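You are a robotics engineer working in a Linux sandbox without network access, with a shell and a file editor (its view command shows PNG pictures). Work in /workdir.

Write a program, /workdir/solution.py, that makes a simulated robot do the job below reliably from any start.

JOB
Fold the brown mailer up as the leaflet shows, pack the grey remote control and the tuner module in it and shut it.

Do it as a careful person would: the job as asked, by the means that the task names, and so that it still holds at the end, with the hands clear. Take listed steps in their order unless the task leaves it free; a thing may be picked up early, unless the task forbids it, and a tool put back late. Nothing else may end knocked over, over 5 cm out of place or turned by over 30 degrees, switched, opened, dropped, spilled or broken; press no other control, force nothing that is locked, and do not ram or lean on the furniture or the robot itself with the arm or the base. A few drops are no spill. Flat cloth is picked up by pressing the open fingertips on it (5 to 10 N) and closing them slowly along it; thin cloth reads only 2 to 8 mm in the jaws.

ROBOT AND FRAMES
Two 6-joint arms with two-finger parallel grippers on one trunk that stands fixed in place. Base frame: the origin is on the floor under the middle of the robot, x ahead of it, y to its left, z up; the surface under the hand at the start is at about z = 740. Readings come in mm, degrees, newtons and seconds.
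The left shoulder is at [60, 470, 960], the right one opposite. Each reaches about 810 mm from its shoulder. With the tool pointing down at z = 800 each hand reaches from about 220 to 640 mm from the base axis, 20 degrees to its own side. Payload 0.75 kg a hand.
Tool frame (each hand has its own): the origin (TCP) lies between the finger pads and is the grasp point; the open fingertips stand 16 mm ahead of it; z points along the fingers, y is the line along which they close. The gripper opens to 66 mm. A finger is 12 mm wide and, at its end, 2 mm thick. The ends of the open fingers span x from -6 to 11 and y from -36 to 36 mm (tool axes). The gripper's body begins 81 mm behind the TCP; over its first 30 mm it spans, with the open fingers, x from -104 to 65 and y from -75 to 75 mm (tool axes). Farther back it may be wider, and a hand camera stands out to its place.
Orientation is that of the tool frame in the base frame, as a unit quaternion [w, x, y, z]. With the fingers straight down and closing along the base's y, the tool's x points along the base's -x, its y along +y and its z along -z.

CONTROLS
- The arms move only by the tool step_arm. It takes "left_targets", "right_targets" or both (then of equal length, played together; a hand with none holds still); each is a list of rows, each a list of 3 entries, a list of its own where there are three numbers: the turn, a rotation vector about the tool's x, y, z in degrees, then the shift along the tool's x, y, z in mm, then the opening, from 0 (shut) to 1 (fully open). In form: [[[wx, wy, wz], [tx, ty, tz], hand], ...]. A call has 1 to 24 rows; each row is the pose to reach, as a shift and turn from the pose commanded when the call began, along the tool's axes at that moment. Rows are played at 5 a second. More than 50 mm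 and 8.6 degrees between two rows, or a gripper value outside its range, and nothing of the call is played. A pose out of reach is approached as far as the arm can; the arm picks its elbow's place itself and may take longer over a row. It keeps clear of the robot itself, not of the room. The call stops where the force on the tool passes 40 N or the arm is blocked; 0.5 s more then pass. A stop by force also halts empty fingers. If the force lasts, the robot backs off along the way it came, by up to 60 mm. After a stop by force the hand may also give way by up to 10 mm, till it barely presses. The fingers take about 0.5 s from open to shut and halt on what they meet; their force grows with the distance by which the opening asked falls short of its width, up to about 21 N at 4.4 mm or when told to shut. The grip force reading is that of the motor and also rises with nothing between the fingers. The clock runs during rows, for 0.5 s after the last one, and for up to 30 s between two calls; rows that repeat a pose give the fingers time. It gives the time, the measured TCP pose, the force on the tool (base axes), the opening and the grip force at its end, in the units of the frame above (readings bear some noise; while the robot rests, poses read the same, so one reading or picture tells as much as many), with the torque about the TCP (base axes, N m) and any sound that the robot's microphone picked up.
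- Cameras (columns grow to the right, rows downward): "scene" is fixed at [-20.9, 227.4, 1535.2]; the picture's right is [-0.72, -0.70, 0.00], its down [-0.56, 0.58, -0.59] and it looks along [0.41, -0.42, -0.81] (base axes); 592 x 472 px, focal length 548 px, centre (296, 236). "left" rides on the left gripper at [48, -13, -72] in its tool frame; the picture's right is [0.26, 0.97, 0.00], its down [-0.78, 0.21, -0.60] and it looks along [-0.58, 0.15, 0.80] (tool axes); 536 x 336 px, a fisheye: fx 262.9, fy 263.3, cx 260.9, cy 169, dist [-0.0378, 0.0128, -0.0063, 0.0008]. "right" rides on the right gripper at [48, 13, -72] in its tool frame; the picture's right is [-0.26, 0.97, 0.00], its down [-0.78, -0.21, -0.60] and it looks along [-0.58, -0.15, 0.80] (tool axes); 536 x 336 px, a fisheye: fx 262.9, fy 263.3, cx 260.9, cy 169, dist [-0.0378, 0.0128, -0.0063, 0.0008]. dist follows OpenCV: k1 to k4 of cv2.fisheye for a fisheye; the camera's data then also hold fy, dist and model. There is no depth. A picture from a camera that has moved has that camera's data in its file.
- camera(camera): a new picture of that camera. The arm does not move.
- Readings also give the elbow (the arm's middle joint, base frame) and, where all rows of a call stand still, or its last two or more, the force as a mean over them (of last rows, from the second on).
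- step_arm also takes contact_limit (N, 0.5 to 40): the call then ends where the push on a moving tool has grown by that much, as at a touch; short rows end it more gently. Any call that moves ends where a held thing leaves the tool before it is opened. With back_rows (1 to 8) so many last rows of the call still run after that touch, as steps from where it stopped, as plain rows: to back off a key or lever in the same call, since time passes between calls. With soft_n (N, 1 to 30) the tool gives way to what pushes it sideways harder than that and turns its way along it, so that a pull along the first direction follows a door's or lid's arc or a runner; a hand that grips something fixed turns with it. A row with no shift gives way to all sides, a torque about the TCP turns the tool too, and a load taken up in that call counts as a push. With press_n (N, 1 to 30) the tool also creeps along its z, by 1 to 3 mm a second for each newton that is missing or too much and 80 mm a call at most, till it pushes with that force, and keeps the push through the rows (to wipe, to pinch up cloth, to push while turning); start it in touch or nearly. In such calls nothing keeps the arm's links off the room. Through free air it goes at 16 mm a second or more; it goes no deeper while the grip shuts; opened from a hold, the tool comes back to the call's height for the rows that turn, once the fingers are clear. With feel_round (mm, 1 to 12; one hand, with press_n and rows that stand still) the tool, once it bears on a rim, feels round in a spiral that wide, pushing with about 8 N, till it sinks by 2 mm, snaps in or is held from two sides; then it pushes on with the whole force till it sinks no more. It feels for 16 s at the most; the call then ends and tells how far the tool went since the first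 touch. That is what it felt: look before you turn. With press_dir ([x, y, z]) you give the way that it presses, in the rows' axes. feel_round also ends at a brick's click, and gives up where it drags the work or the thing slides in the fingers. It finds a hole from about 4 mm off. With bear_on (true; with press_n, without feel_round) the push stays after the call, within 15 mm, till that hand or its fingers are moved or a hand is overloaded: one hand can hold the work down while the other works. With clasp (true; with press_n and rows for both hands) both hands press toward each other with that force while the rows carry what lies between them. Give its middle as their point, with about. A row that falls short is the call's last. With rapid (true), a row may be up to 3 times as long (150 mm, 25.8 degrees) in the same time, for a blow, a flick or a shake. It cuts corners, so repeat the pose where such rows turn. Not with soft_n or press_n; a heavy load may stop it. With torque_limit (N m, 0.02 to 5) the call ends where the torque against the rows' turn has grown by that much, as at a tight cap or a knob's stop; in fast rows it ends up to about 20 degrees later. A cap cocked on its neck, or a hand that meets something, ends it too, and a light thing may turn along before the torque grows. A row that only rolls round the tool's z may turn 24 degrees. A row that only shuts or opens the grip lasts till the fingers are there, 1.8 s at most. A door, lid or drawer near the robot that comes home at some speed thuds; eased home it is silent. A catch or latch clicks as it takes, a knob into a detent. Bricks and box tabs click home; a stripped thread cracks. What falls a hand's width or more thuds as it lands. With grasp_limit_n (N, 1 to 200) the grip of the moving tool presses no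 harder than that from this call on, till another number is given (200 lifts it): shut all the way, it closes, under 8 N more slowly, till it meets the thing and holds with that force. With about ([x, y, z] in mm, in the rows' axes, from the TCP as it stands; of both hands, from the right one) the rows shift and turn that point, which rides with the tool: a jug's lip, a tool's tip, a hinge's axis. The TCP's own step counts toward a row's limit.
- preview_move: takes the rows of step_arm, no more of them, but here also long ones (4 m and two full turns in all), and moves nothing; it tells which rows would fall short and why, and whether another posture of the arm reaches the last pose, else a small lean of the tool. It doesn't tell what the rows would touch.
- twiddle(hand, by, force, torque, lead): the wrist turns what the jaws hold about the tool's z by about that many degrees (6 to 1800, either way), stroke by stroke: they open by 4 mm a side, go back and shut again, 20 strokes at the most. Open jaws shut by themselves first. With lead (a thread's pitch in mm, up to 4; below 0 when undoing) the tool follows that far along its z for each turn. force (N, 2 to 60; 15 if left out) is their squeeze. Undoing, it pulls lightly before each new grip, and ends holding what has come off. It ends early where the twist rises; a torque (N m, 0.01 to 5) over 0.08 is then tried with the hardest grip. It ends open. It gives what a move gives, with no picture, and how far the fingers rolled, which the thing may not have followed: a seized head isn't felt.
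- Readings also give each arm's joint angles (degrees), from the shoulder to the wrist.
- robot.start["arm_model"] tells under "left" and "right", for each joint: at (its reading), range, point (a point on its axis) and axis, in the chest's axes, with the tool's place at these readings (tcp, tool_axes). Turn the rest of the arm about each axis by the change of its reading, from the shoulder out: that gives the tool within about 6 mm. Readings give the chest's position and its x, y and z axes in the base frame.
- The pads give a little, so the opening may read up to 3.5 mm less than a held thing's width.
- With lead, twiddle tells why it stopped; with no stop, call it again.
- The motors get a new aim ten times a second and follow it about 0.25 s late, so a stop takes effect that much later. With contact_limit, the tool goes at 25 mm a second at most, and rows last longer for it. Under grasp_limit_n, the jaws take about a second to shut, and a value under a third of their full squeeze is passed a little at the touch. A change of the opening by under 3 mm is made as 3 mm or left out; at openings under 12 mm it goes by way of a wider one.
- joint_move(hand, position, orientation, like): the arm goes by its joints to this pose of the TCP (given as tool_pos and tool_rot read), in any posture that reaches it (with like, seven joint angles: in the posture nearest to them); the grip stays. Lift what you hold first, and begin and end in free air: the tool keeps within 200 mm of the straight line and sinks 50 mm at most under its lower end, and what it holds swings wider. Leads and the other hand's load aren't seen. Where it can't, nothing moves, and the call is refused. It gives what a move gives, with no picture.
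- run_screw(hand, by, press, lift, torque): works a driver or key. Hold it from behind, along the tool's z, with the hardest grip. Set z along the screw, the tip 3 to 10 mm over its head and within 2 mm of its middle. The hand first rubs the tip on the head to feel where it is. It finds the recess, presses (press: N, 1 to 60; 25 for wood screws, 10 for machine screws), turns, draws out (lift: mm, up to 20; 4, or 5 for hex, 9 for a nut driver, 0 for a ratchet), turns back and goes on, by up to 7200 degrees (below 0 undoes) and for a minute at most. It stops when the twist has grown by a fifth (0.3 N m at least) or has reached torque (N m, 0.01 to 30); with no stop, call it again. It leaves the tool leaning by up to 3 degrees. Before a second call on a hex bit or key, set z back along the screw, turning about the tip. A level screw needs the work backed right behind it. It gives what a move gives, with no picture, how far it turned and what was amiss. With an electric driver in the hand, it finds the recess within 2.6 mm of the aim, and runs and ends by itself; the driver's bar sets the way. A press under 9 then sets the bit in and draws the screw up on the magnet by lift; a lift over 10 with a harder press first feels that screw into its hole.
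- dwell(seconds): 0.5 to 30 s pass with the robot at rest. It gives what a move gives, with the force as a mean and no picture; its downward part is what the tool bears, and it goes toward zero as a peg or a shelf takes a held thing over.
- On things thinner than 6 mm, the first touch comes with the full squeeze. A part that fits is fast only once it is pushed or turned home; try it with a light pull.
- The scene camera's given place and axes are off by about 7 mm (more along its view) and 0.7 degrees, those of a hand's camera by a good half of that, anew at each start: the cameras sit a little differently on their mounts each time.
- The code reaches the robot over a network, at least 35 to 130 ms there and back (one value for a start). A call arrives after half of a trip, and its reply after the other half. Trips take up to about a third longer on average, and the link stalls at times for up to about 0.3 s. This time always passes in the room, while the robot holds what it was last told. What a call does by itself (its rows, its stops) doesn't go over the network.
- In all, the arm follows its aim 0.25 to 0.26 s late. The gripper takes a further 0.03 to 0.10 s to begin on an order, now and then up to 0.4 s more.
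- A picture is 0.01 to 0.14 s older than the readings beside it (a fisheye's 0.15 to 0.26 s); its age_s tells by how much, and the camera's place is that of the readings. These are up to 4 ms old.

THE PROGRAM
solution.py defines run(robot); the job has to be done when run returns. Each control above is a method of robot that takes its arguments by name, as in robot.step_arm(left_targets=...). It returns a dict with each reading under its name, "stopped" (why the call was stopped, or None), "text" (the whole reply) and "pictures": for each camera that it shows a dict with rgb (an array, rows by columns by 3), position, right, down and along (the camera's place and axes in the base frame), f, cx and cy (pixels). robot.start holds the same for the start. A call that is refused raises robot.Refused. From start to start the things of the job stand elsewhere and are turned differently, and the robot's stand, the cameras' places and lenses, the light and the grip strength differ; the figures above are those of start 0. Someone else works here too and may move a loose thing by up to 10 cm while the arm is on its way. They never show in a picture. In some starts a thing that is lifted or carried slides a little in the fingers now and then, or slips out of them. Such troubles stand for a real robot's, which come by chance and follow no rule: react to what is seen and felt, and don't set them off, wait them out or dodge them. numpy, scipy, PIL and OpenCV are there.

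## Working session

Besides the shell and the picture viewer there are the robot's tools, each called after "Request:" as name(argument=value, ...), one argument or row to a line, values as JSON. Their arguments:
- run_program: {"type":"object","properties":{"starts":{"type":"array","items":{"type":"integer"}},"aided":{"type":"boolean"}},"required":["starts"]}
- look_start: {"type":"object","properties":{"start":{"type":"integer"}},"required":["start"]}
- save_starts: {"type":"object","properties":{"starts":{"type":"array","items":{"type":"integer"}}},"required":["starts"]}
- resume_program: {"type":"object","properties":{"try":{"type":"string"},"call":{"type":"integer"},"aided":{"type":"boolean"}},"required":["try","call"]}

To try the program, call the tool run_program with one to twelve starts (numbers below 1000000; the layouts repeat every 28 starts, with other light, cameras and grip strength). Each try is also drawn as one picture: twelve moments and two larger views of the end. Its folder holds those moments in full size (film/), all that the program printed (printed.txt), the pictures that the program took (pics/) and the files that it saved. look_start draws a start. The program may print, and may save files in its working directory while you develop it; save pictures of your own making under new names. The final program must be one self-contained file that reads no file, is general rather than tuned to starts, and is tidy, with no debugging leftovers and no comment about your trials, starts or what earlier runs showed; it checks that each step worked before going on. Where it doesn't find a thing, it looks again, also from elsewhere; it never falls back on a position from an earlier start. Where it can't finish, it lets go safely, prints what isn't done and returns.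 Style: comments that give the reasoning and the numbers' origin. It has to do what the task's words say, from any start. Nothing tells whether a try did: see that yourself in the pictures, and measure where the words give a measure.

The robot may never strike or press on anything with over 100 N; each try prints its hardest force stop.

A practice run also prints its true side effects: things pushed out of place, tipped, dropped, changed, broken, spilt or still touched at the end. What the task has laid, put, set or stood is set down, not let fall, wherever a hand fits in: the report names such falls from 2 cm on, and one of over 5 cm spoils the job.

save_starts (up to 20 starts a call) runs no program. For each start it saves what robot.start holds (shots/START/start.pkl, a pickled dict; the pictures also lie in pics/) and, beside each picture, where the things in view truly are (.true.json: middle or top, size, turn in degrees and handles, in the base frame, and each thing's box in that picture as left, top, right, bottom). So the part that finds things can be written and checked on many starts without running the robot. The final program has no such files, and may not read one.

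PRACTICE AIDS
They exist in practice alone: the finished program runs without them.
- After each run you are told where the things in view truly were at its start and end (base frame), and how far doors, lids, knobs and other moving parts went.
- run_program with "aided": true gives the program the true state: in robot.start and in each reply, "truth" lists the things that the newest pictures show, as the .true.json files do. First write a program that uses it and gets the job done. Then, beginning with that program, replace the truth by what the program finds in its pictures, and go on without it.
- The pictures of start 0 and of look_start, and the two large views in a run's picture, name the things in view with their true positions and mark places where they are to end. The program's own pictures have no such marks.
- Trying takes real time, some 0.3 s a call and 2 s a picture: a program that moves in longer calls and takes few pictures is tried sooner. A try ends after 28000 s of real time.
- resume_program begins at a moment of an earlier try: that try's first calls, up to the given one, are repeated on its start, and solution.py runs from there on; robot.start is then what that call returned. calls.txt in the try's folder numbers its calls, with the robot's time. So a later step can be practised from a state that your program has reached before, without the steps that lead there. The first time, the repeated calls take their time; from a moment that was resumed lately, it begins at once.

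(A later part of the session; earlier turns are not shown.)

```bash
cd /workdir && cat src/g_fold.py
```

```text
# -------------------------------------------------------------------------------- folding the tray
# A crease of this card springs back fully from 12 degrees, and from more to about 0.58 of the
# excess. So a flap that is to stay upright is first folded nearly double.

HOLD = 12       # N on the floor panel: far more than it takes to bend a crease (2 to 3 N)
RAISED = 14     # degrees from which a fingertip fits under a flap's edge


def sole(R, finger):
    """How far the lowest corner of a fingertip lies under the middle of its inner edge."""
    return -min((R @ (x, finger * y, 0))[2] for x in (-5.5, 5.5) for y in (0, 2))


def hold_floor(bench, arm, x=0, pitch=60):
    """Pin the floor panel with shut fingertips; the other hand looks whether they are on it."""
    R, before = aim(-90, pitch, 180), bench.B
    bench.travel(arm, bench.at(arm, (x, 42, 85), R))
    bench.go(arm, bench.at(arm, (x, 42, 10), R), mm=15)
    bench.trace(arm, [bench.at(arm, (x, 42, 4), R, force=(0, 0, -HOLD * k)) for k in (.2, .4, .7, 1)])
    bench.survey(bench.other(arm))
    if not bench.is_near(before, 20, 8):
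        raise Trouble('the mailer has been moved')


def let_go(bench, arm):
    bench.press(arm, .6 * HOLD, .3 * HOLD, 0)
    bench.rise(arm, 80)


def slide_tray(bench, arm, x, y):
    """Slide the mailer by the wall that the hand holds, and set it square."""
    goal = on_table(x, y, 0)
    bench.go(arm, Row(goal @ inv(bench.B) @ arm.row.pose, 0.0, -Z_AXIS), mm=5, deg=1.5, wait=1)
    bench.B = goal


def beside(bench, arm, x, y, z, pitch, grip=1.0, force=(0, 0, 0)):
    """The row for the outer finger's tip at a side flap; its jaws close across the flap's edge."""
    R = aim(-90, pitch, -90)
    return bench.at(arm, (x, y, z + sole(R, 1)), R, grip, 1, force)


def pry_up(bench, arm, x, edge, length, squeeze, top, depth):
    """Lift a side flap off the table by its edge, to the angle top.

    No finger fits under flat card. So the outer pad stands on the table, aiming depth under it; the
    jaws press it against the edge with a set force, and it rises, taking the edge along by friction.
    The inner finger stays in the air, and the other hand takes up the push.
    """
    holder, hinge = bench.other(arm), edge - length

    def row(y, z, angle=0.0, share=0.0, grip=1.0):
        c, s = cos_sin(angle)
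        return beside(bench, arm, x, y, z, 81, force=.75 * squeeze * share * vec(0, -c, -s))._replace(grip=grip)

    def braced(shares):
        # The card's friction on the mat bears 4 N of the squeeze.
        push = row(edge, 0, share=1 - 4 / squeeze).force
        return [holder.row._replace(force=-HOLD * Z_AXIS - k * push) for k in shares]

    bench.travel(arm, row(edge + 7, 80))
    bench.go(arm, row(edge + 7, 5), mm=15)
    bench.go(arm, row(edge + 7, -depth), row(edge + 2, -depth), mm=2)
    bench.play({arm: [row(edge, -depth, 0, k, 0.0) for k in (.3, .6, 1)], holder: braced((.3, .6, 1))},
               grasp_limit_n=squeeze)
    arc = [(hinge + length * cos_sin(a)[0], length * cos_sin(a)[1], a) for a in range(1, top + 1)]
    bench.trace(arm, [row(*place, 1, 0.0) for place in arc])
    y, z, _ = arc[-1]
    bench.play({arm: [row(y, z + 1, top, .5), row(y + 5, z + 3)], holder: braced((.5, 0))}, grasp_limit_n=200)
    bench.go(arm, row(edge + 7, z + 3), mm=15)


def crease_ear(bench, arm, name, depth):
    """Fold an ear in to 160 degrees, from where it springs back upright."""
    end, flat = 1 if 'back' in name else -1, bench.angles[name] < 30

    def row(y, z, angle=0):
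        # The hand stands upright at the front, where the deck is near; at the back it leans to reach.
        return beside(bench, arm, 82 * end, y, z, np.interp(angle, (80, 140), (65 if end > 0 else 80, 80)), .8)

    def under(angle):
        (c, s), r = cos_sin(angle), np.interp(angle, (10, 45), (48, 42))
        return row(EAR_Y + r * c + HALF * s, r * s - HALF * c, angle)

    bench.expect(name, 86)
    if flat:
        pry_up(bench, arm, 82 * end, 143, 53, 4, 53, depth)
    else:
        bench.travel(arm, beside(bench, arm, 82 * end, 150, 80, 80))
    bench.go(arm, row(149, 6), row(138, 7), *map(under, range(20, 161, 10)), mm=10, wait=2)
    bench.go(arm, row(80, 45, 160), row(100, 70, 160), row(100, 110, 160))


def bend_inner(bench, arm, depth):
    """Bend an inner side wall up, so that a finger fits under it; its crease is twice an ear's length."""
    bench.expect(f'{arm.name} inner', 20, 45)
    pry_up(bench, arm, -3, 221, 60, 9, 46, depth)
    bench.rise(arm, 80)


def prepare_side(bench, arm):
    """Crease both ears of a side, and bend its inner wall."""
    holder, inner = bench.other(arm), f'{arm.name} inner'
    ears = f'{arm.name} back ear', f'{arm.name} front ear'
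    if not bench.is_near(bench.home, 20, 6):
        bring_blank(bench)
    hold_floor(bench, holder)
    for depth in (1.5, 3, 2, 4):
        for ear in ears:
            if bench.angles[ear] < 75:
                crease_ear(bench, arm, ear, depth)
        if bench.angles[inner] < RAISED:
            bend_inner(bench, arm, depth)
        bench.survey(arm)
        if bench.angles[inner] >= RAISED and all(bench.angles[ear] >= 75 for ear in ears):
            bench.park(arm)
            let_go(bench, holder)
            return bench.park(holder)
    raise Trouble(f'the flaps on the {arm.name} could not be lifted')


def prepare_left(bench):
    prepare_side(bench, bench.left)


def prepare_right(bench):
    prepare_side(bench, bench.right)


def tilt_wall(bench, name):
    """Bend the back or the front wall up by its right ear, so that a finger fits under it."""
    left, right = bench.arms
    end, R, pinch = (1, aim(0, 96), (36, 36)) if name == 'back' else (-1, aim(0, 76), (30, 38))
    point = vec((WALL_X + pinch[0]) * end, EAR_Y + 1, HALF + pinch[1]) + 10 * R[:, 2]

    def row(angle, grip=0.0, over=0):
        T = turn_about((WALL_X * end, 0, HALF), -end * Y_AXIS, angle) @ pose(point, R)
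        return bench.at(right, T[:3, 3] + (0, 0, over), T[:3, :3], grip)

    hold_floor(bench, left)
    for _ in range(3):
        now = bench.angles[name]
        bench.expect(name, 18, 42)
        bench.travel(right, row(now, .4, 60))
        bench.go(right, row(now, .4), mm=15, wait=1)
        bench.grip(right, 0.0, grasp_limit_n=200)
        # Beyond 54 degrees the hand's camera would meet the other ear.
        bench.trace(right, map(row, [*np.arange(now, 54, 3), 54, 54, 49, 44, 39, 34]))
        bench.grip(right, .3)
        bench.rise(right, 70)
        bench.survey(right)
        if bench.angles[name] > 8:
            bench.park(right)
            let_go(bench, left)
            return bench.park(left)
    raise Trouble(f'the {name} wall could not be lifted')


def tilt_back(bench):
    if not bench.is_near(bench.home, 20, 6):
        bring_blank(bench)
    tilt_wall(bench, 'back')


def tilt_front(bench):
    # With the lid off the table there is room under the leaning leaflet.
    if not bench.is_near(on_table(WORK_X, WORK_Y, 0), 9, 4):
        slide_blank(bench, on_table(WORK_X, WORK_Y, 0))
    tilt_wall(bench, 'front')


def raise_front(bench, arm):
    """Push the front wall upright with one finger, and end holding it between both."""
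    def row(x, z, grip=1.0, upright=0.0, force=0.0):
        R = rot(X_AXIS, -15 * upright) @ aim(0, 84 + 6 * upright, -90)
        return bench.at(arm, (x, 44, z + sole(aim(0, 84, -90), 1)), R, grip, 1, (force, 0, 0))

    def under(angle, r, grip=1.0):
        c, s = cos_sin(angle)
        return row(-WALL_X - r * c - HALF * s, max(r * s - HALF * c, 0), grip, np.interp(angle, (30, 90), (0, 1)),
                   grip * np.interp(angle, (0, 30, 90), (1, 1.6, 2.5)))

    bench.expect('front', 87)
    bench.travel(arm, row(-125, 80))
    bench.go(arm, row(-125, 4), mm=15, wait=1)
    bench.go(arm, row(-112, 4), mm=4)
    bench.trace(arm, [under(a, np.interp(a, (0, 50), (56, 46))) for a in (*range(6, 31, 3), *range(35, 91, 5))])
    bench.trace(arm, [under(90, r, grip) for r, grip in ((43, .8), (40, .6), (38, .4), (36, .2), (36, 0), (36, 0))])


def astride(bench, arm, x, z, pitch, grip, y=EAR_Y + 1):
    """The row for fingers that reach in over the front wall, one on each side of a side wall."""
    R = aim(0, pitch, 180)
    return bench.at(arm, (x, y, z + sole(R, 0)), R, grip)


def prop_front(bench, arm):
    """Stand the open fingers astride the front ear: they pin the floor and keep the front wall up."""
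    bench.travel(arm, astride(bench, arm, 0, 100, 56, .4))
    bench.go(arm, astride(bench, arm, 10, 35, 48, .4), astride(bench, arm, 23, 9, 44, .4), mm=12, wait=1)
    bench.go(arm, astride(bench, arm, 26, CARD, 44, .4), mm=3, wait=1)
    bench.press(arm, 3, 6, 10, 13)


def raise_back(bench, arm):
    """Raise the back wall by the lid's far end, where it takes least force, till its ear is in the other hand."""
    holder, start = bench.other(arm), bench.angles['back']

    def row(angle, inward, away=(0, 0, 0)):
        # The lower finger goes under the tuck from the side, and the hand rolls as the lid rises.
        share = np.interp(angle, (16, 90), (0, 1))
        point = vec(WALL_X + 200, 78.5, 0) + inward * vec(.33, -.82, -.47)
        R = aim(-68 - 4 * share, 28, -62 + 52 * share)
        return bench.at(arm, apply(turn_about((WALL_X, 0, HALF), -Y_AXIS, angle), point) + away, R, 1.0, 1)

    bench.expect('back', 87)
    bench.travel(arm, row(start - 3, -25, (0, 0, 60)))
    bench.go(arm, row(start - 3, 16, (0, 35, 0)), row(start - 3, 16), mm=12)
    # The lid's own crease gives by some degrees, so the push goes on to 96.
    bench.trace(arm, [row(a, np.interp(a, (start, start + 20), (16, 32))) for a in np.linspace(start, 96, 31)])
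    bench.trace(holder, [holder.row._replace(grip=0.0, force=-10 * Z_AXIS)] * 3, grasp_limit_n=200)
    bench.go(arm, row(86, 32), row(86, -25), mm=10)


def check_upright(bench, arm, name):
    bench.expect(name, 87)
    bench.survey(arm, (ASIDE, ABOVE))
    if bench.angles[name] < 78:
        raise Trouble(f'the {name} wall does not stand')


def at_side(bench, arm, y, z, pitch, width=0.0, force=(0, 0)):
    """The row for the inner finger's tip at a side wall, 22 mm ahead of its middle to miss the lid."""
    R = aim(-90, pitch, -90) @ rot(Y_AXIS, -12)
    return bench.at(arm, (-22, y, z), R, width / OPEN, -1, (0, *force))


def round_side(bench, arm, angle, r, force=0.0, pitch=62, width=0):
    """The row for that tip at an angle and a distance from the outer wall's crease; pitch and width are the last."""
    y, z = (SIDE_Y, HALF) + r * vec(*cos_sin(angle))
    return at_side(bench, arm, y, z, np.interp(angle, (55, 88), (50, pitch)), np.interp(angle, (45, 65), (0, width)),
                   force * vec(*cos_sin(angle + 95)))


def steer_tips(bench, arm, *stations):
    """Lead the fingertips through stations: y and z of the inner tip, of the outer tip, and of the force."""
    rows = []
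    for a, b in zip(stations, stations[1:]):
        for y, z, outer_y, outer_z, *force in np.linspace(a, b, 5)[1:]:
            across = outer_y - y, z - outer_z
            rows.append(at_side(bench, arm, y, z, np.degrees(np.arctan2(*across)), norm(across), force))
    bench.trace(arm, rows)


def lift_side(bench, arm):
    """Lift a side by its bent inner wall, the only part that a finger fits under; it then rests at 50 degrees."""
    bench.expect(f'{arm.name} outer', 50, 90)
    bench.travel(arm, at_side(bench, arm, 232, 45, 50))
    bench.go(arm, at_side(bench, arm, 226, 10, 50), mm=12, wait=1)
    bench.go(arm, *(at_side(bench, arm, y, z, 50) for y, z in ((214, 10), (209, 21), (201, 31), (186, 31), (171, 34))),
             mm=4)
    bench.trace(arm, [round_side(bench, arm, a, np.interp(a, (25, 50), (84, 90)), 1) for a in range(25, 98, 3)]
                + [round_side(bench, arm, a, 92) for a in range(89, 45, -7)])


def roll_side(bench, arm):
    """Push the outer wall upright, and fold the narrow top over the ears.

    The inner finger bears on the inner wall 7 mm from its crease, where it has twice the lever on
    the top's crease, so that one yields. It presses down rather than in, which would tip the tray.
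    """
    bench.travel(arm, round_side(bench, arm, 40, 92))
    bench.go(arm, round_side(bench, arm, 40, 74), mm=5)
    bench.trace(arm, [round_side(bench, arm, a, 74, 1, 76, 22) for a in range(42, 91, 3)])
    steer_tips(bench, arm, (93.3, 75.4, 114.5, 70, -1, 0), (90.5, 74.5, 112, 69, -1.5, -4), (87.5, 72.5, 109, 67, -2, -8),
               (85.5, 68.5, 107, 63, -2, -10), (84, 64, 105, 58, -2, -10))
    bench.angles.update({f'{arm.name} top': 50.0, f'{arm.name} inner': 60.0})
    steer_tips(bench, arm, (84, 64, 105, 58, -2, -10), (78, 55, 100, 50, -1, -4), (68, 40, 98, 40, 0, 0))


def straddle_side(bench, arm):
    """Take a rolled side that has sprung open between the jaws, and stand it upright."""
    start = min(bench.angles[f'{arm.name} outer'], 89)

    def row(angle, r):
        (c, s), width = cos_sin(angle), np.interp(angle, (50, 90), (56, 30))
        y, z = (SIDE_Y, HALF) + r * vec(c, s) + (width - 4.5) * vec(-s, c)
        return at_side(bench, arm, y, z, max(angle, 50), width)

    bench.travel(arm, row(start - 4, 120))
    bench.go(arm, row(start - 4, 48), mm=8)
    bench.trace(arm, [row(a, r) for a, r in np.linspace((start - 4, 48), (90, 39), 16)])


def seat_tabs(bench, arm):
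    """Pinch the inner wall against the outer one and slide down them, which draws the tabs into their slots."""
    def row(z, pitch=90, grip=0.0, force=0.0):
        return at_side(bench, arm, 90.5, z, pitch, force=(0, -force))._replace(grip=grip)

    steer_tips(bench, arm, (68, 40, 98, 40, 0, 0), (65, 29, 96, 33, 0, 0), (73, 28.5, 95, 32, 0, 0),
               (80, 30.5, 95, 32, 0, 0), (87, 33, 95, 32, 0, 0))
    bench.trace(arm, [row(32, pitch) for pitch in (83, 83, 86, 90, 90)])
    bench.trace(arm, [row(z, force=min(12, 3 * (32 - z))) for z in (31, *range(30, 17, -2), 18)], grasp_limit_n=14)
    for _ in range(2):
        if bench.clicks < 2:
            # The tabs stick on the floor; a harder pinch lower down has twice the effect on them.
            bench.go(arm, row(26, 93, .21), wait=2, grasp_limit_n=200)
            bench.go(arm, row(17, 93, .21), mm=3, wait=1)
            bench.grip(arm, 0.0)
            bench.trace(arm, [row(17 - k, 93, force=2 * k) for k in range(1, 9)])
    bench.trace(arm, [Row(arm.tool() @ pose((0, 0, -3)), .4)] * 3, grasp_limit_n=200)
    bench.rise(arm, 60)


def press_top(bench, arm):
    """The tabs click at 80 degrees of the top's crease; a press on the top takes them the last millimetre."""
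    bench.go(arm, at_side(bench, arm, 89, 80, 90), wait=3)
    bench.go(arm, at_side(bench, arm, 89, 69, 90), mm=4, wait=1)
    bench.trace(arm, [at_side(bench, arm, 89, 65, 90, force=(0, -force)) for force in (3, 6, 9, 12, 15, 17, 17)])
    bench.rise(arm, 30)


def lock_side(bench, arm):
    """Roll a side wall over its ears till both tabs click; a new try goes on from how the wall is found."""
    outer, top, inner = (f'{arm.name} {part}' for part in ('outer', 'top', 'inner'))
    bench.clicks = 0
    for _ in range(4):
        try:
            if bench.angles[outer] < 30:
                if bench.angles[inner] < RAISED - 4:
                    bend_inner(bench, arm, 2.5)
                lift_side(bench, arm)
            (roll_side if bench.angles[top] + bench.angles[inner] < 75 else straddle_side)(bench, arm)
            seat_tabs(bench, arm)
            if bench.clicks >= 2:
                press_top(bench, arm)
                bench.angles.update(dict.fromkeys((outer, top, inner), 90.0))
        except Trouble:
            bench.back_out(arm)
        bench.expect(outer, bench.angles[outer], 90)
        if bench.clicks < 2:
            bench.expect(inner, bench.angles[inner], 120)
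        bench.survey(arm, (ASIDE, ABOVE))
        if bench.angles[outer] < 78:
            bench.clicks = 0
        elif bench.clicks >= 2:
            return bench.park(arm)
    raise Trouble(f'the tabs of the {arm.name} wall did not click home')


def fold_right(bench):
    """Raise the front and back walls; the left hand keeps them up till the right side locks them."""
    left, right = bench.arms
    hold_floor(bench, left, 22, 66)
    raise_front(bench, right)
    let_go(bench, left)
    check_upright(bench, left, 'front')
    prop_front(bench, left)
    bench.grip(right, .3)
    bench.rise(right, 70)
    check_upright(bench, right, 'front')
    raise_back(bench, right)
    check_upright(bench, right, 'back')
    lock_side(bench, right)
    bench.go(left, Row(left.row.pose, .4), wait=2)
    bench.rise(left, 90)
    bench.go(left, astride(bench, left, -10, 130, 60, .4))
    bench.park(left)


def fold_left(bench):
    """The right hand holds the tray by its finished wall while the left one rolls the other."""
    left, right = bench.arms

    def row(x, z, pitch=50):
        return astride(bench, right, x, z, pitch, .45, 89)

    bench.survey(right)
    bench.travel(right, row(-6, 100, 58))
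    bench.go(right, row(6, 40, 53), row(18, 9), mm=12, wait=1)
    # The left hand's body will reach 363 mm out, and the neighbour's things begin 35 mm beyond the mat.
    aside = np.clip(bench.left_edge - 335, -70, WORK_Y)
    if not bench.is_near(on_table(WORK_X, aside, 0), 12, 5):
        bench.grip(right, 0.0, grasp_limit_n=200)
        slide_tray(bench, right, WORK_X, aside)
        bench.go(right, row(18, 9), wait=2)
    bench.go(right, row(18, CARD), mm=3, wait=1)
    bench.press(right, 3, 6, 10, 13)
    bench.grip(right, 0.0, grasp_limit_n=200)
    bench.survey(left, (ASIDE, ABOVE))
    lock_side(bench, left)
    bench.press(right, 8, 4, 1)
    slide_tray(bench, right, WORK_X, WORK_Y)
    bench.go(right, Row(right.row.pose, .45), wait=2)
    bench.go(right, row(6, 40, 53), row(-6, 110, 58), mm=15)
    bench.park(right)
```

```bash
cd /workdir && cat src/h_pack.py; cat src/probe.py
```

```text
# ------------------------------------------------------------------------------------- packing
# The lid stands over the back wall, so a hand only gets into the tray leaning toward the front.
# Both goods therefore go in at the back, and the first is drawn forward to make room.

INSIDE = ((-35, 90, 190, -80, 85, 0), (-45, 60, 200, -40, 88, 0))      # poses that see the tray's floor


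def leaning(bench, turn, x, z, lean, grip=0.0, force=(0, 0, 0)):
    """The row for fingertips in the tray's middle plane, with the jaws closing from front to back."""
    R = rot(Y_AXIS, -lean) @ aim(turn, 90)
    return Row(bench.B @ pose(vec(x, 0, z) - TIP[2] * R[:, 2], R), grip, bench.B[:3, :3] @ force)


def leaning_turn(bench, arm):
    return max((90, -90), key=lambda turn: arm.margin(leaning(bench, turn, 16, 10, 22).pose))


def put_in(bench, name, x, lean, extra):
    """Set a good down in the tray at x; its lower edge is 5 mm plus extra over the fingers' reach."""
    arm, _ = pick(bench, name)
    turn, width = leaning_turn(bench, arm), GOODS[name][0]
    z = CARD + 5 + width / 2 * cos_sin(lean)[1] + extra

    def row(height, grip=0.0):
        # Going down half as slanted as the hand leans keeps both fingers clear of the walls.
        return leaning(bench, turn, x - (height - z) * np.tan(np.radians(lean)) / 2, height, lean, grip)

    aside = Row(pose(230 * arm.sign * Y_AXIS) @ row(120).pose, 0.0)
    carry(bench, arm, name, arm.line([Row(pose(90 * Z_AXIS) @ arm.row.pose, 0.0)], mm=15))
    carry(bench, arm, name, arm.swing(aside))
    carry(bench, arm, name, arm.line([row(120), row(z + 8)], mm=15))
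    bench.go(arm, row(z), mm=3, wait=1)
    bench.grip(arm, (width + 8) / OPEN)
    bench.go(arm, row(z + 25, arm.row.grip), mm=8)
    bench.go(arm, row(130, arm.row.grip), mm=15)
    del bench.goods[name]
    return arm


def find_inside(bench, view, name, x_range):
    """How far back in the tray a good lies."""
    allowed = Plan.cover([apply(bench.B, [(x_range[i], y, 0) for i, y in ((0, -55), (1, -55), (1, 55), (0, 55))])])
    score, T = find_block([view], GOODS[name], allowed, CARD)
    T, fit = fit_block(view, pose(CARD * Z_AXIS) @ T, GOODS[name])
    if score < .5 or fit.share < .3:
        raise Trouble(f'the {name} is not in the mailer')
    return (inv(bench.B) @ T)[0, 3]


def draw_tuner(bench, arm, start, end):
    """Draw the tuner from one x to another with a fingertip on its top."""
    turn, top = leaning_turn(bench, arm), CARD + GOODS['tuner module'][2] - 1

    def row(x, z, force=(0, 0, 0)):
        # The spot and the lean suit the place: clear of the lid at the back, and of the front wall ahead.
        spot = x + np.interp(start, (-30, 0), (10, 6))
        return leaning(bench, turn, spot, z, np.interp(x, (-24, 16), (17.5, 22)), force=force)

    bench.travel(arm, row(-20, 130))
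    bench.go(arm, row(max(start - 6, -28), top + 25), mm=15)
    bench.go(arm, row(start, top), mm=4, wait=1)
    bench.trace(arm, [row(start, top, (0, 0, -2))] * 2
                + [row(x, top, (.7 * np.sign(end - start), 0, -2)) for x in np.linspace(start, end, 12)])
    bench.go(arm, row(end - 2, 60), row(-20, 130), mm=12)


def settle_tuner(bench, arm, search, wanted):
    """Look for the tuner within one range of x and bring it into another; returns the last view."""
    for _ in range(5):
        view = bench.survey(arm, None, INSIDE)
        x = find_inside(bench, view, 'tuner module', search)
        if wanted[0] < x < wanted[1]:
            return view
        draw_tuner(bench, arm, x, np.mean(wanted))
    raise Trouble('the tuner module could not be brought to its place in the mailer')


def pack_tuner(bench):
    bench.survey(bench.right)
    locate_goods(bench, bench.goods)
    arm = put_in(bench, 'tuner module', 16, 22, 0)
    settle_tuner(bench, arm, (-36, 36), (-30, -16))     # leaves 45 mm or more for the remote
    bench.park(arm)


def pack_remote(bench):
    arm = put_in(bench, 'remote control', 28, 27, 3)
    # The opening fingers push the tuner forward, but the tuck has to come down in front of it.
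    find_inside(bench, settle_tuner(bench, arm, (-36, -5), (-27, -8)), 'remote control', (5, 36))
    bench.park(arm)


# ------------------------------------------------------------------------------ shutting the lid

SHUT_X = 360        # the lid's top is reached only this near


def at_front(bench, arm, x, y, z, grip):
    return bench.at(arm, (x, y, z), aim(-90, 85), grip)


def hold_front(bench, arm):
    """Pinch the front wall from above and press down on it."""
    bench.travel(arm, at_front(bench, arm, -75, 220, 100, .45))
    bench.go(arm, *(at_front(bench, arm, x, 28, z, .45) for x, z in ((-75, 90), (-57, 72), (-57, 38))), mm=15, wait=1)
    bench.grip(arm, 0.0, grasp_limit_n=200)


def free_front(bench, arm):
    bench.press(arm, 4, 0)
    bench.grip(arm, .4)
    bench.go(arm, *(at_front(bench, arm, *point, .4) for point in ((-57, 28, 72), (-75, 28, 90), (-75, 220, 100))))


def crease_tuck(bench, arm):
    """Pinch the tuck from the side and roll it to 112 degrees; it springs back to about 55."""
    lid = panel_frames(bench.angles)['lid']

    def row(angle, y=53, grip=0.0):
        T = lid @ turn_about((TUCK_X, 0, 0), -Y_AXIS, angle) @ pose((TUCK_X + 35, y, 0), aim(-90, 0, 90))
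        return bench.at(arm, T[:3, 3], T[:3, :3], grip)

    now = bench.angles['tuck']
    bench.travel(arm, row(now, 170, .6))
    bench.go(arm, row(now, 53, .6), mm=15, wait=1)
    bench.grip(arm, 0.0, grasp_limit_n=200)
    bench.trace(arm, map(row, [*np.arange(now, 112, 4.5), 112, 112, *range(105, 55, -7)]))
    bench.grip(arm, .4)
    bench.go(arm, row(56, 170, .4), mm=15)
    bench.angles['tuck'] = 54.0


def crease_wing(bench, arm):
    """Sweep a wing round with one fingertip and press it flat on the lid; it springs back to square."""
    lid, name = panel_frames(bench.angles)['lid'], f'{arm.name} wing'

    def row(out, ahead, grip=1.0, force=(0, 0)):
        # Low on the wing, so that the push bends the wing's crease and not the lid's.
        T = lid @ pose((LID_X + 57, WING_Y + out, ahead), aim(-90, 0, -90) @ rot(Y_AXIS, 15))
        return bench.at(arm, T[:3, 3], T[:3, :3], grip, -1, lid[:3, :3] @ (0, *force))

    def behind(angle):
        (c, s), r = cos_sin(angle), np.interp(angle, (30, 90), (45, 39))
        give = np.interp(angle, (0, 25, 50, 100), (0, 6, 6, 0))         # the lid yields to the push
        return row(r * c + 2 * s, r * s - 2 * c + give, force=(-s, c))

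    bench.travel(arm, Row(pose(50 * Z_AXIS) @ row(130, -22).pose, 1.0))
    bench.go(arm, row(80, -22), row(45, -22), mm=15)
    bench.trace(arm, map(behind, range(-20, 143, 6)))
    bench.trace(arm, [row(-32, HALF + 33 * g, g) for g in (.8, .6, .4, .2, .1, 0, 0, 0)], grasp_limit_n=10)
    bench.trace(arm, [row(-32, HALF + 33 * g, g) for g in (.3, .6, 1)]
                + [row(*p) for p in ((-20, 42), (0, 45), (20, 42), (40, 40), (70, 40), (100, 40))], grasp_limit_n=200)
    bench.angles[name] = 91.0


def crease_right(bench):
    left, right = bench.arms
    hold_front(bench, left)
    slide_tray(bench, left, SHUT_X, 0)
    bench.press(left, 3, 6, 8)
    bench.survey(right, None, OVERVIEWS[::-1])
    crease_tuck(bench, right)
    crease_wing(bench, right)
    bench.park(right)
    free_front(bench, left)
    bench.survey(left, {'right wing': range(0, 101, 10), 'tuck': range(0, 91, 10)})
    bench.park(left)


def crease_left(bench):
    left, right = bench.arms
    hold_front(bench, right)
    # The left hand will lie level, 12 cm over the table, and has to clear the neighbour's things.
    slide_tray(bench, right, SHUT_X, min(bench.left_edge - 305, 0))
    bench.press(right, 3, 6, 8)
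    bench.survey(left, None, OVERVIEWS[::-1])
    crease_wing(bench, left)
    bench.park(left)
    free_front(bench, right)
    bench.survey(right, {'left wing': range(0, 101, 10)})


def outside(bench, arm, name, r, lid, tuck, R, force=0.0, off=0.0):
    """The row for shut fingertips on the outside of the lid or the tuck, r from its crease."""
    T = panel_frames({'back': 90, 'lid': lid, 'tuck': tuck})[name]
    inward = T[:3, 2]
    corner = max((R @ (x, y, 0) for x in (-5.5, 0, 5.5) for y in (-2, 0, 2)), key=lambda c: c @ inward - .01 * c @ c)
    point = apply(T, (PANELS[name][1][0] + r, 0, -HALF - off))
    # On the tuck, friction carries a quarter as much again toward the crease.
    return bench.at(arm, point - corner, R, force=force * (inward - .25 * (name == 'tuck') * T[:3, 0]))


def tuck_in(bench):
    """Fold the tuck under and tip the lid, till the tuck is behind the front wall; then press the lid home.

    The tuck's edge clears that wall only if it is bent by 104 degrees when the lid passes 60. Bent
    by much more than 120, it would keep too little spring to hold the lid shut by friction. The left
    fingertips stay on one spot of the tuck and so set both angles. The right ones press on the lid
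    near its crease: that keeps the left ones from slipping, and the light box from sliding away.
    """
    left, right = bench.arms
    trims = dict.fromkeys(bench.arms, np.zeros(3))

    def on_lid(lid, force=0.0, off=0.0):
        R = aim(np.interp(lid, (20, 50), (-112, -90)), np.interp(lid, (20, 50), (36, 62)), -90)
        return outside(bench, right, 'lid', 32, lid, 0, R, force, off)

    def on_tuck(lid, tuck, force=0.0, off=0.0, r=44):
        R = aim(-20, np.interp(lid + tuck, (100, 165), (70, 55)))
        return outside(bench, left, 'tuck', r, lid, tuck, R, force, off)

    def play(paths, trimmed=None):
        """The arms yield by up to 6 mm a newton here, so what one falls short is added to its next rows."""
        bench.play({arm: [row._replace(pose=pose(trims[arm]) @ row.pose) for row in rows] for arm, rows in paths.items()})
        if trimmed:
            trims[trimmed] = trims[trimmed] + .7 * (apply(paths[trimmed][-1].pose, TIP) - apply(trimmed.tool(), TIP))

    # Lid, tuck, and the left and right forces that these angles take.
    steps = vec((0, 53, 0, 0), (10, 70, .6, 0), (20, 85, 1.1, .7), (32, 101, 1.6, 2.5), (44, 112, 1.8, 3.6),
                (53, 115, 1.9, 4.3), (62, 115, 1.9, 5))
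    bench.park(right)
    bench.travel(left, Row(pose((0, 100, 10)) @ on_tuck(0, 53, 0, 30).pose, 0.0))
    for off in (16, 7):
        play({left: left.line([on_tuck(0, 53, 0, off)], mm=12)}, left)
    for a, b in zip(steps, steps[1:]):
        if a[0] == 20:
            bench.travel(right, Row(pose((0, -140, 70)) @ on_lid(20, 0, 20).pose, 0.0))
            play({right: right.line([on_lid(20, 0, 20)], mm=15)}, right)
            play({right: [on_lid(20, 0, off) for off in (16, 12, 8, 4, 0)] + [on_lid(20, a[3])]})
        part = np.linspace(a, b, 7)[1:]
        play({left: [on_tuck(*p[:3]) for p in part], **({right: [on_lid(p[0], p[3]) for p in part]} if a[0] >= 20 else {})}, left)
        bench.angles.update(lid=b[0], tuck=b[1])
    # The left fingertips now stand just over the front wall, and the tuck slides down behind them.
    play({left: [on_tuck(62 + 11 * k, 115 - 6 * k, 2.1, r=44 - 22 * k) for k in np.linspace(0, 1, 7)[1:]],
          right: [on_lid(62 + 11 * k, 5 + 4 * k) for k in np.linspace(0, 1, 7)[1:]]})
    play({left: [on_tuck(73, 107, force, off, 20) for force, off in ((1.4, 0), (.7, 0), (0, 5), (0, 15), (0, 25), (0, 35))],
          right: [on_lid(lid, 9) for lid in (74, 75, 76, 78, 80, 82)]})
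    play({right: [on_lid(90, force) for force in (9, 11, 13, 13, 13, 8, 4, 0)]})
    bench.play({arm: arm.line([Row(pose(90 * Z_AXIS) @ arm.row.pose, 0.0)]) for arm in bench.arms})
    bench.angles.update(lid=90.0, tuck=90.0)


def press_lid(bench, arm):
    """Press on the lid near its front; returns how far it then stands over the walls."""
    def row(force, off=0):
        return outside(bench, arm, 'lid', 92, 90, 90, aim(-60, 85), force, off)

    bench.travel(arm, row(0, 70))
    bench.go(arm, row(0, 15), mm=15)
    bench.trace(arm, [row(0, off) for off in (12, 9, 6, 3, 0)] + [row(force) for force in (2, 4, 6, 6)])
    height = (arm.tool() - arm.row.pose)[2, 3]
    bench.rise(arm, 70)
    return height


def shut_lid(bench):
    tuck_in(bench)
    bench.park(bench.left)
    bench.survey(bench.right, {'lid': range(0, 91, 5)}, OVERVIEWS[::-1])
    if bench.angles['lid'] < 72:
        raise Trouble('the lid did not stay shut')
    if press_lid(bench, bench.right) > 7:
        raise Trouble('something keeps the lid from shutting fully')
    bench.park(bench.right)


STEPS = (set_up, make_room, prepare_left, prepare_right, tilt_walls, raise_walls, raise_lid, lock_right, lock_left,
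         pack_tuner, pack_remote, crease_right, crease_left, shut_lid)


def run(robot):
    bench = Bench(robot)
    try:
        for step in STEPS:
            step(bench)
    except (Trouble, robot.Refused) as trouble:
        print(f'Not finished: {trouble}.')


# ============================ development probe (not part of the final program)
import pickle, copy, inspect, traceback, time, os
np.set_printoptions(precision=1, suppress=True, linewidth=250)
TN = {n: 'brown mailer ' + {'front': 'front wall', 'back': 'back wall', 'lid': 'lid', 'tuck': 'tuck flap'}.get(
    n, n.replace('outer', 'outer wall').replace('top', 'wall top').replace('inner', 'inner wall').replace('wing', 'lid wing')) for n in list(PANELS)[1:]}
def short(n): return ''.join(w[0] for w in n.split()[:-1]) + n.split()[-1][:3] if ' ' in n else n
class Spy:
    def __init__(s, robot):
        s.robot, s.start, s.Refused = robot, robot.start, robot.Refused
        s.moves = []; s.n = 0; s.ang = {}; s.B = None; s.things = {}; s.lines = []; s.log = []; s.states = {}; s.shown = {}; s.last = robot.start; s.t0 = time.time(); s.note(robot.start)
    def note(s, r):
        T = r.get('truth')
        if T:
            T = {t['name']: t for t in (T['things'] if isinstance(T, dict) else T)}; s.things.update(T)
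            s.ang.update({n: T[k]['now'] for n, k in TN.items() if k in T}); m = T.get('brown mailer')
            if m: s.B = on_table(*m['centre'][:2], m['yaw'] + 90)
        return r
    def call(s, f, k):
        r = s.note(getattr(s.robot, f)(**k)); s.n += 1
        if f != 'camera': s.last = r
        if r.get('stopped'): s.say('STOP', r['stopped'][:80])
        if r.get('heard'): s.say('HEARD', r['heard'])
        for key in r:
            if 'out of reach' in key: s.say('REACH', key[:6], str(r[key])[:150])
        return r
    def step_arm(s, **k): return s.call('step_arm', k)
    def joint_move(s, **k): s.say('. sync', k['hand']); return s.call('joint_move', k)
    def camera(s, **k): return s.call('camera', k)
    def dwell(s, **k): return s.call('dwell', k)
    def say(s, *a): s.lines.append(f'#{s.n} ' + ' '.join(str(np.round(x, 1)) if isinstance(x, (np.ndarray, float)) else str(x) for x in a))
    def changes(s):
        now = {k: round(v) for k, v in s.ang.items()}; out = ' '.join(f'{short(k)}={v}' for k, v in now.items() if abs(v - s.shown.get(k, 0)) > 1)
        s.shown.update({k: v for k, v in now.items() if abs(v - s.shown.get(k, 0)) > 1})
        if s.B is not None:
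            b = vec(*s.B[:2, 3], yaw_of(s.B)).round().astype(int)
            if abs(b - s.shown.get('B', 0)).max() > 1: s.shown['B'] = b; out += f' B{b}'
        return out
def caller():
    skip = ('caller', 'play', 'trace', 'go', 'travel', 'grip', 'press', 'rise', 'park', 'carry', 'look', 'survey', 'measure', 'wrapped', '<genexpr>', '<listcomp>')
    f = inspect.currentframe()
    while f.f_code.co_name in skip: f = f.f_back
    return f'{f.f_code.co_name}:{f.f_lineno - f.f_code.co_firstlineno}'
def wrap(cls, name):
    def deco(g):
        f = cls[name] if isinstance(cls, dict) else getattr(cls, name)
        def wrapped(*a, **k): return g(f, *a, **k)
        cls.__setitem__(name, wrapped) if isinstance(cls, dict) else setattr(cls, name, wrapped)
    return deco
@wrap(Rig, 'play')
def play(f, b, paths, *a, **k):
    s = b.robot
    if hasattr(type(s.robot), 'check'): s.robot.check(b, b.orders_for(paths), caller())
    try: return f(b, paths, *a, **k)
    finally:
        for arm in paths:
            q = arm.solve(arm.reading); o = arm.order
            if q is not None: s.moves.append((s.n, arm.name, caller(), o.joints, o.lead, arm.solve(o.command), q, o.row.force))
        for arm in list(paths)[:2 if 'tuck_in' in caller() else 1]:
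          if b.B is not None: s.say('.', caller(), arm.name[0], b.tip(arm), 'e', (b.tip(arm) - arm.mirror @ apply(inv(b.B) @ arm.row.pose, TIP)).round().astype(int), 'F', (arm.mirror @ b.B[:3, :3].T @ s.last[arm.name + '_ft_force']).round().astype(int), 'w', arm.width, 'o', int(norm(s.last[b.other(arm).name + '_ft_force'])), s.changes())
@wrap(Rig, 'look')
def look(f, b, arm=None):
    s = b.robot; v = f(b, arm); v.arm = arm
    s.log.append(dict(n=s.n, cam=arm.name if arm else 'scene', by=caller(), picture=v.picture, camera=v.camera, seen=v.seen > 0, B=b.B, angles=dict(b.angles), tB=s.B, tang=dict(s.ang), things={k: t for k, t in s.things.items() if 'mailer' not in k}, goods=dict(b.goods)))
    return v
def off(s, B): return None if s.B is None else vec(*(inv(s.B) @ B)[:2, 3], yaw_of(inv(s.B) @ B))
FITS = []
@wrap(Fit, '__init__')
def fit_init(f, self, *a): f(self, *a); FITS.append(self)
def fit_says(): x = FITS[-1]; return f'n{x.count} s{x.share:.2f} e{x.error:.2f}'
@wrap(Bench, 'measure')
def measure(f, b, view, B, scans):
    ok = f(b, view, B, scans); s = b.robot; s.log[-1].update(fitB=b.B, fit=dict(b.angles), ok=ok, scans=scans)
    s.say('SURVEY', caller(), view.arm.name[0], ok, fit_says(), 'B', vec(*b.B[:2, 3], yaw_of(b.B)).round(), 'off', off(s, b.B), ' '.join(f'{short(k)}={v:.0f}/{s.ang.get(k, -99):.0f}' for k, v in b.angles.items() if (abs(v - s.ang.get(k, v)) > 5 or k in (scans or ()))))
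    return ok
@wrap(Bench, 'fit_errors')
def fit_errors(f, b): m = f(b); b.robot.say('. cal', b.sightings[-1].arm.name[0], fit_says(), 'misfit', m, 'off', off(b.robot, b.B)); return m
@wrap(globals(), 'fit_block')
def _fit_block(f, view, T, size):
    R, fit = f(view, T, size); s = SPY[0]; t = s.things.get('tuner module' if size[0] == 40 else 'grey remote control')
    s.say('BLOCK', caller(), fit_says(), vec(*R[:2, 3], yaw_of(R)).round(), 'off', t and vec(*(R[:2, 3] - t['centre'][:2]), (yaw_of(R) - t['yaw'] + 90) % 180 - 90)); return R, fit
@wrap(globals(), 'find_block')
def _find_block(f, view, size, *a):
    sc, T = f(view, size, *a); SPY[0].say('. find', size[1], f'{sc:.2f}', vec(*T[:2, 3], yaw_of(T)).round()); return sc, T
@wrap(globals(), 'map_table')
def _map_table(f, b, v): f(b, v); b.robot.say('MAP room', b.room, 'edge', b.left_edge)
@wrap(globals(), 'free_spot')
def _free_spot(f, b, *a): r = f(b, *a); b.robot.say('SPOT', a[0], vec(*r)); return r
SPY = []
def freeze(b):
    return dict(known={a.name: a.command_known for a in b.arms}, B=b.B, angles=dict(b.angles), goods=dict(b.goods), places=list(b.places), sightings=[(x.arm.name, *x[1:]) for x in b.sightings], more={k: v for k, v in vars(b).items() if k not in ('robot', 'arms', 'left', 'right', 'sightings', 'B', 'angles', 'goods', 'places')},
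                arms=[(a.errors, tuple(a.order.row), tuple(a.order[1:])) for a in b.arms], spy=(b.robot.n, dict(b.robot.ang), b.robot.B, dict(b.robot.things)), last={k: v for k, v in b.robot.last.items() if k != 'pictures'})
def thaw(b, st):
    b.B, b.angles, b.goods, b.places = st['B'], dict(st['angles']), dict(st['goods']), list(st['places']); vars(b).update(st['more'])
    b.sightings = [Sighting(getattr(b, x[0]), *x[1:]) for x in st['sightings']]
    for a, (e, row, rest) in zip(b.arms, st['arms']): a.errors = e; a.command_known = st.get('known', {}).get(a.name, True); a.order = Order(Row(*row), *rest)
    s = b.robot; s.n, s.ang, s.B, s.things = st['spy']
def run(robot):
    s = Spy(robot); SPY[:] = [s]; b = Bench(s); names = [f.__name__ for f in STEPS]; first = 0
    try:
        if RESUME:
            import glob
            thaw(b, pickle.load(open(glob.glob(f'/workdir/runs/{RESUME[0]}/states.pkl')[0], 'rb'))[RESUME[1]]); first = names.index(RESUME[1]) + 1
        if hasattr(type(robot), 'prepare'): first = robot.prepare(b, names, first)
        for f in STEPS[first:]:
            f(b); s.states[f.__name__] = freeze(b); s.say('MARK', f.__name__, 't', s.last.get('t'), f'real {time.time() - s.t0:.0f}', s.changes())
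            if f.__name__ == UNTIL: break
        print('ok')
    except Exception as e:
        s.say('FAIL', [f'{x.name}:{x.lineno}' for x in traceback.extract_tb(e.__traceback__) if x.name != 'wrapped'][1:], repr(e)); print(s.lines[-1][-150:])
    finally:
        open('say.txt', 'w').write('\n'.join(s.lines) + '\n'); pickle.dump(s.moves, open('moves.pkl', 'wb')); pickle.dump(s.log, open('log.pkl', 'wb')); pickle.dump(s.states, open('states.pkl', 'wb'))
```

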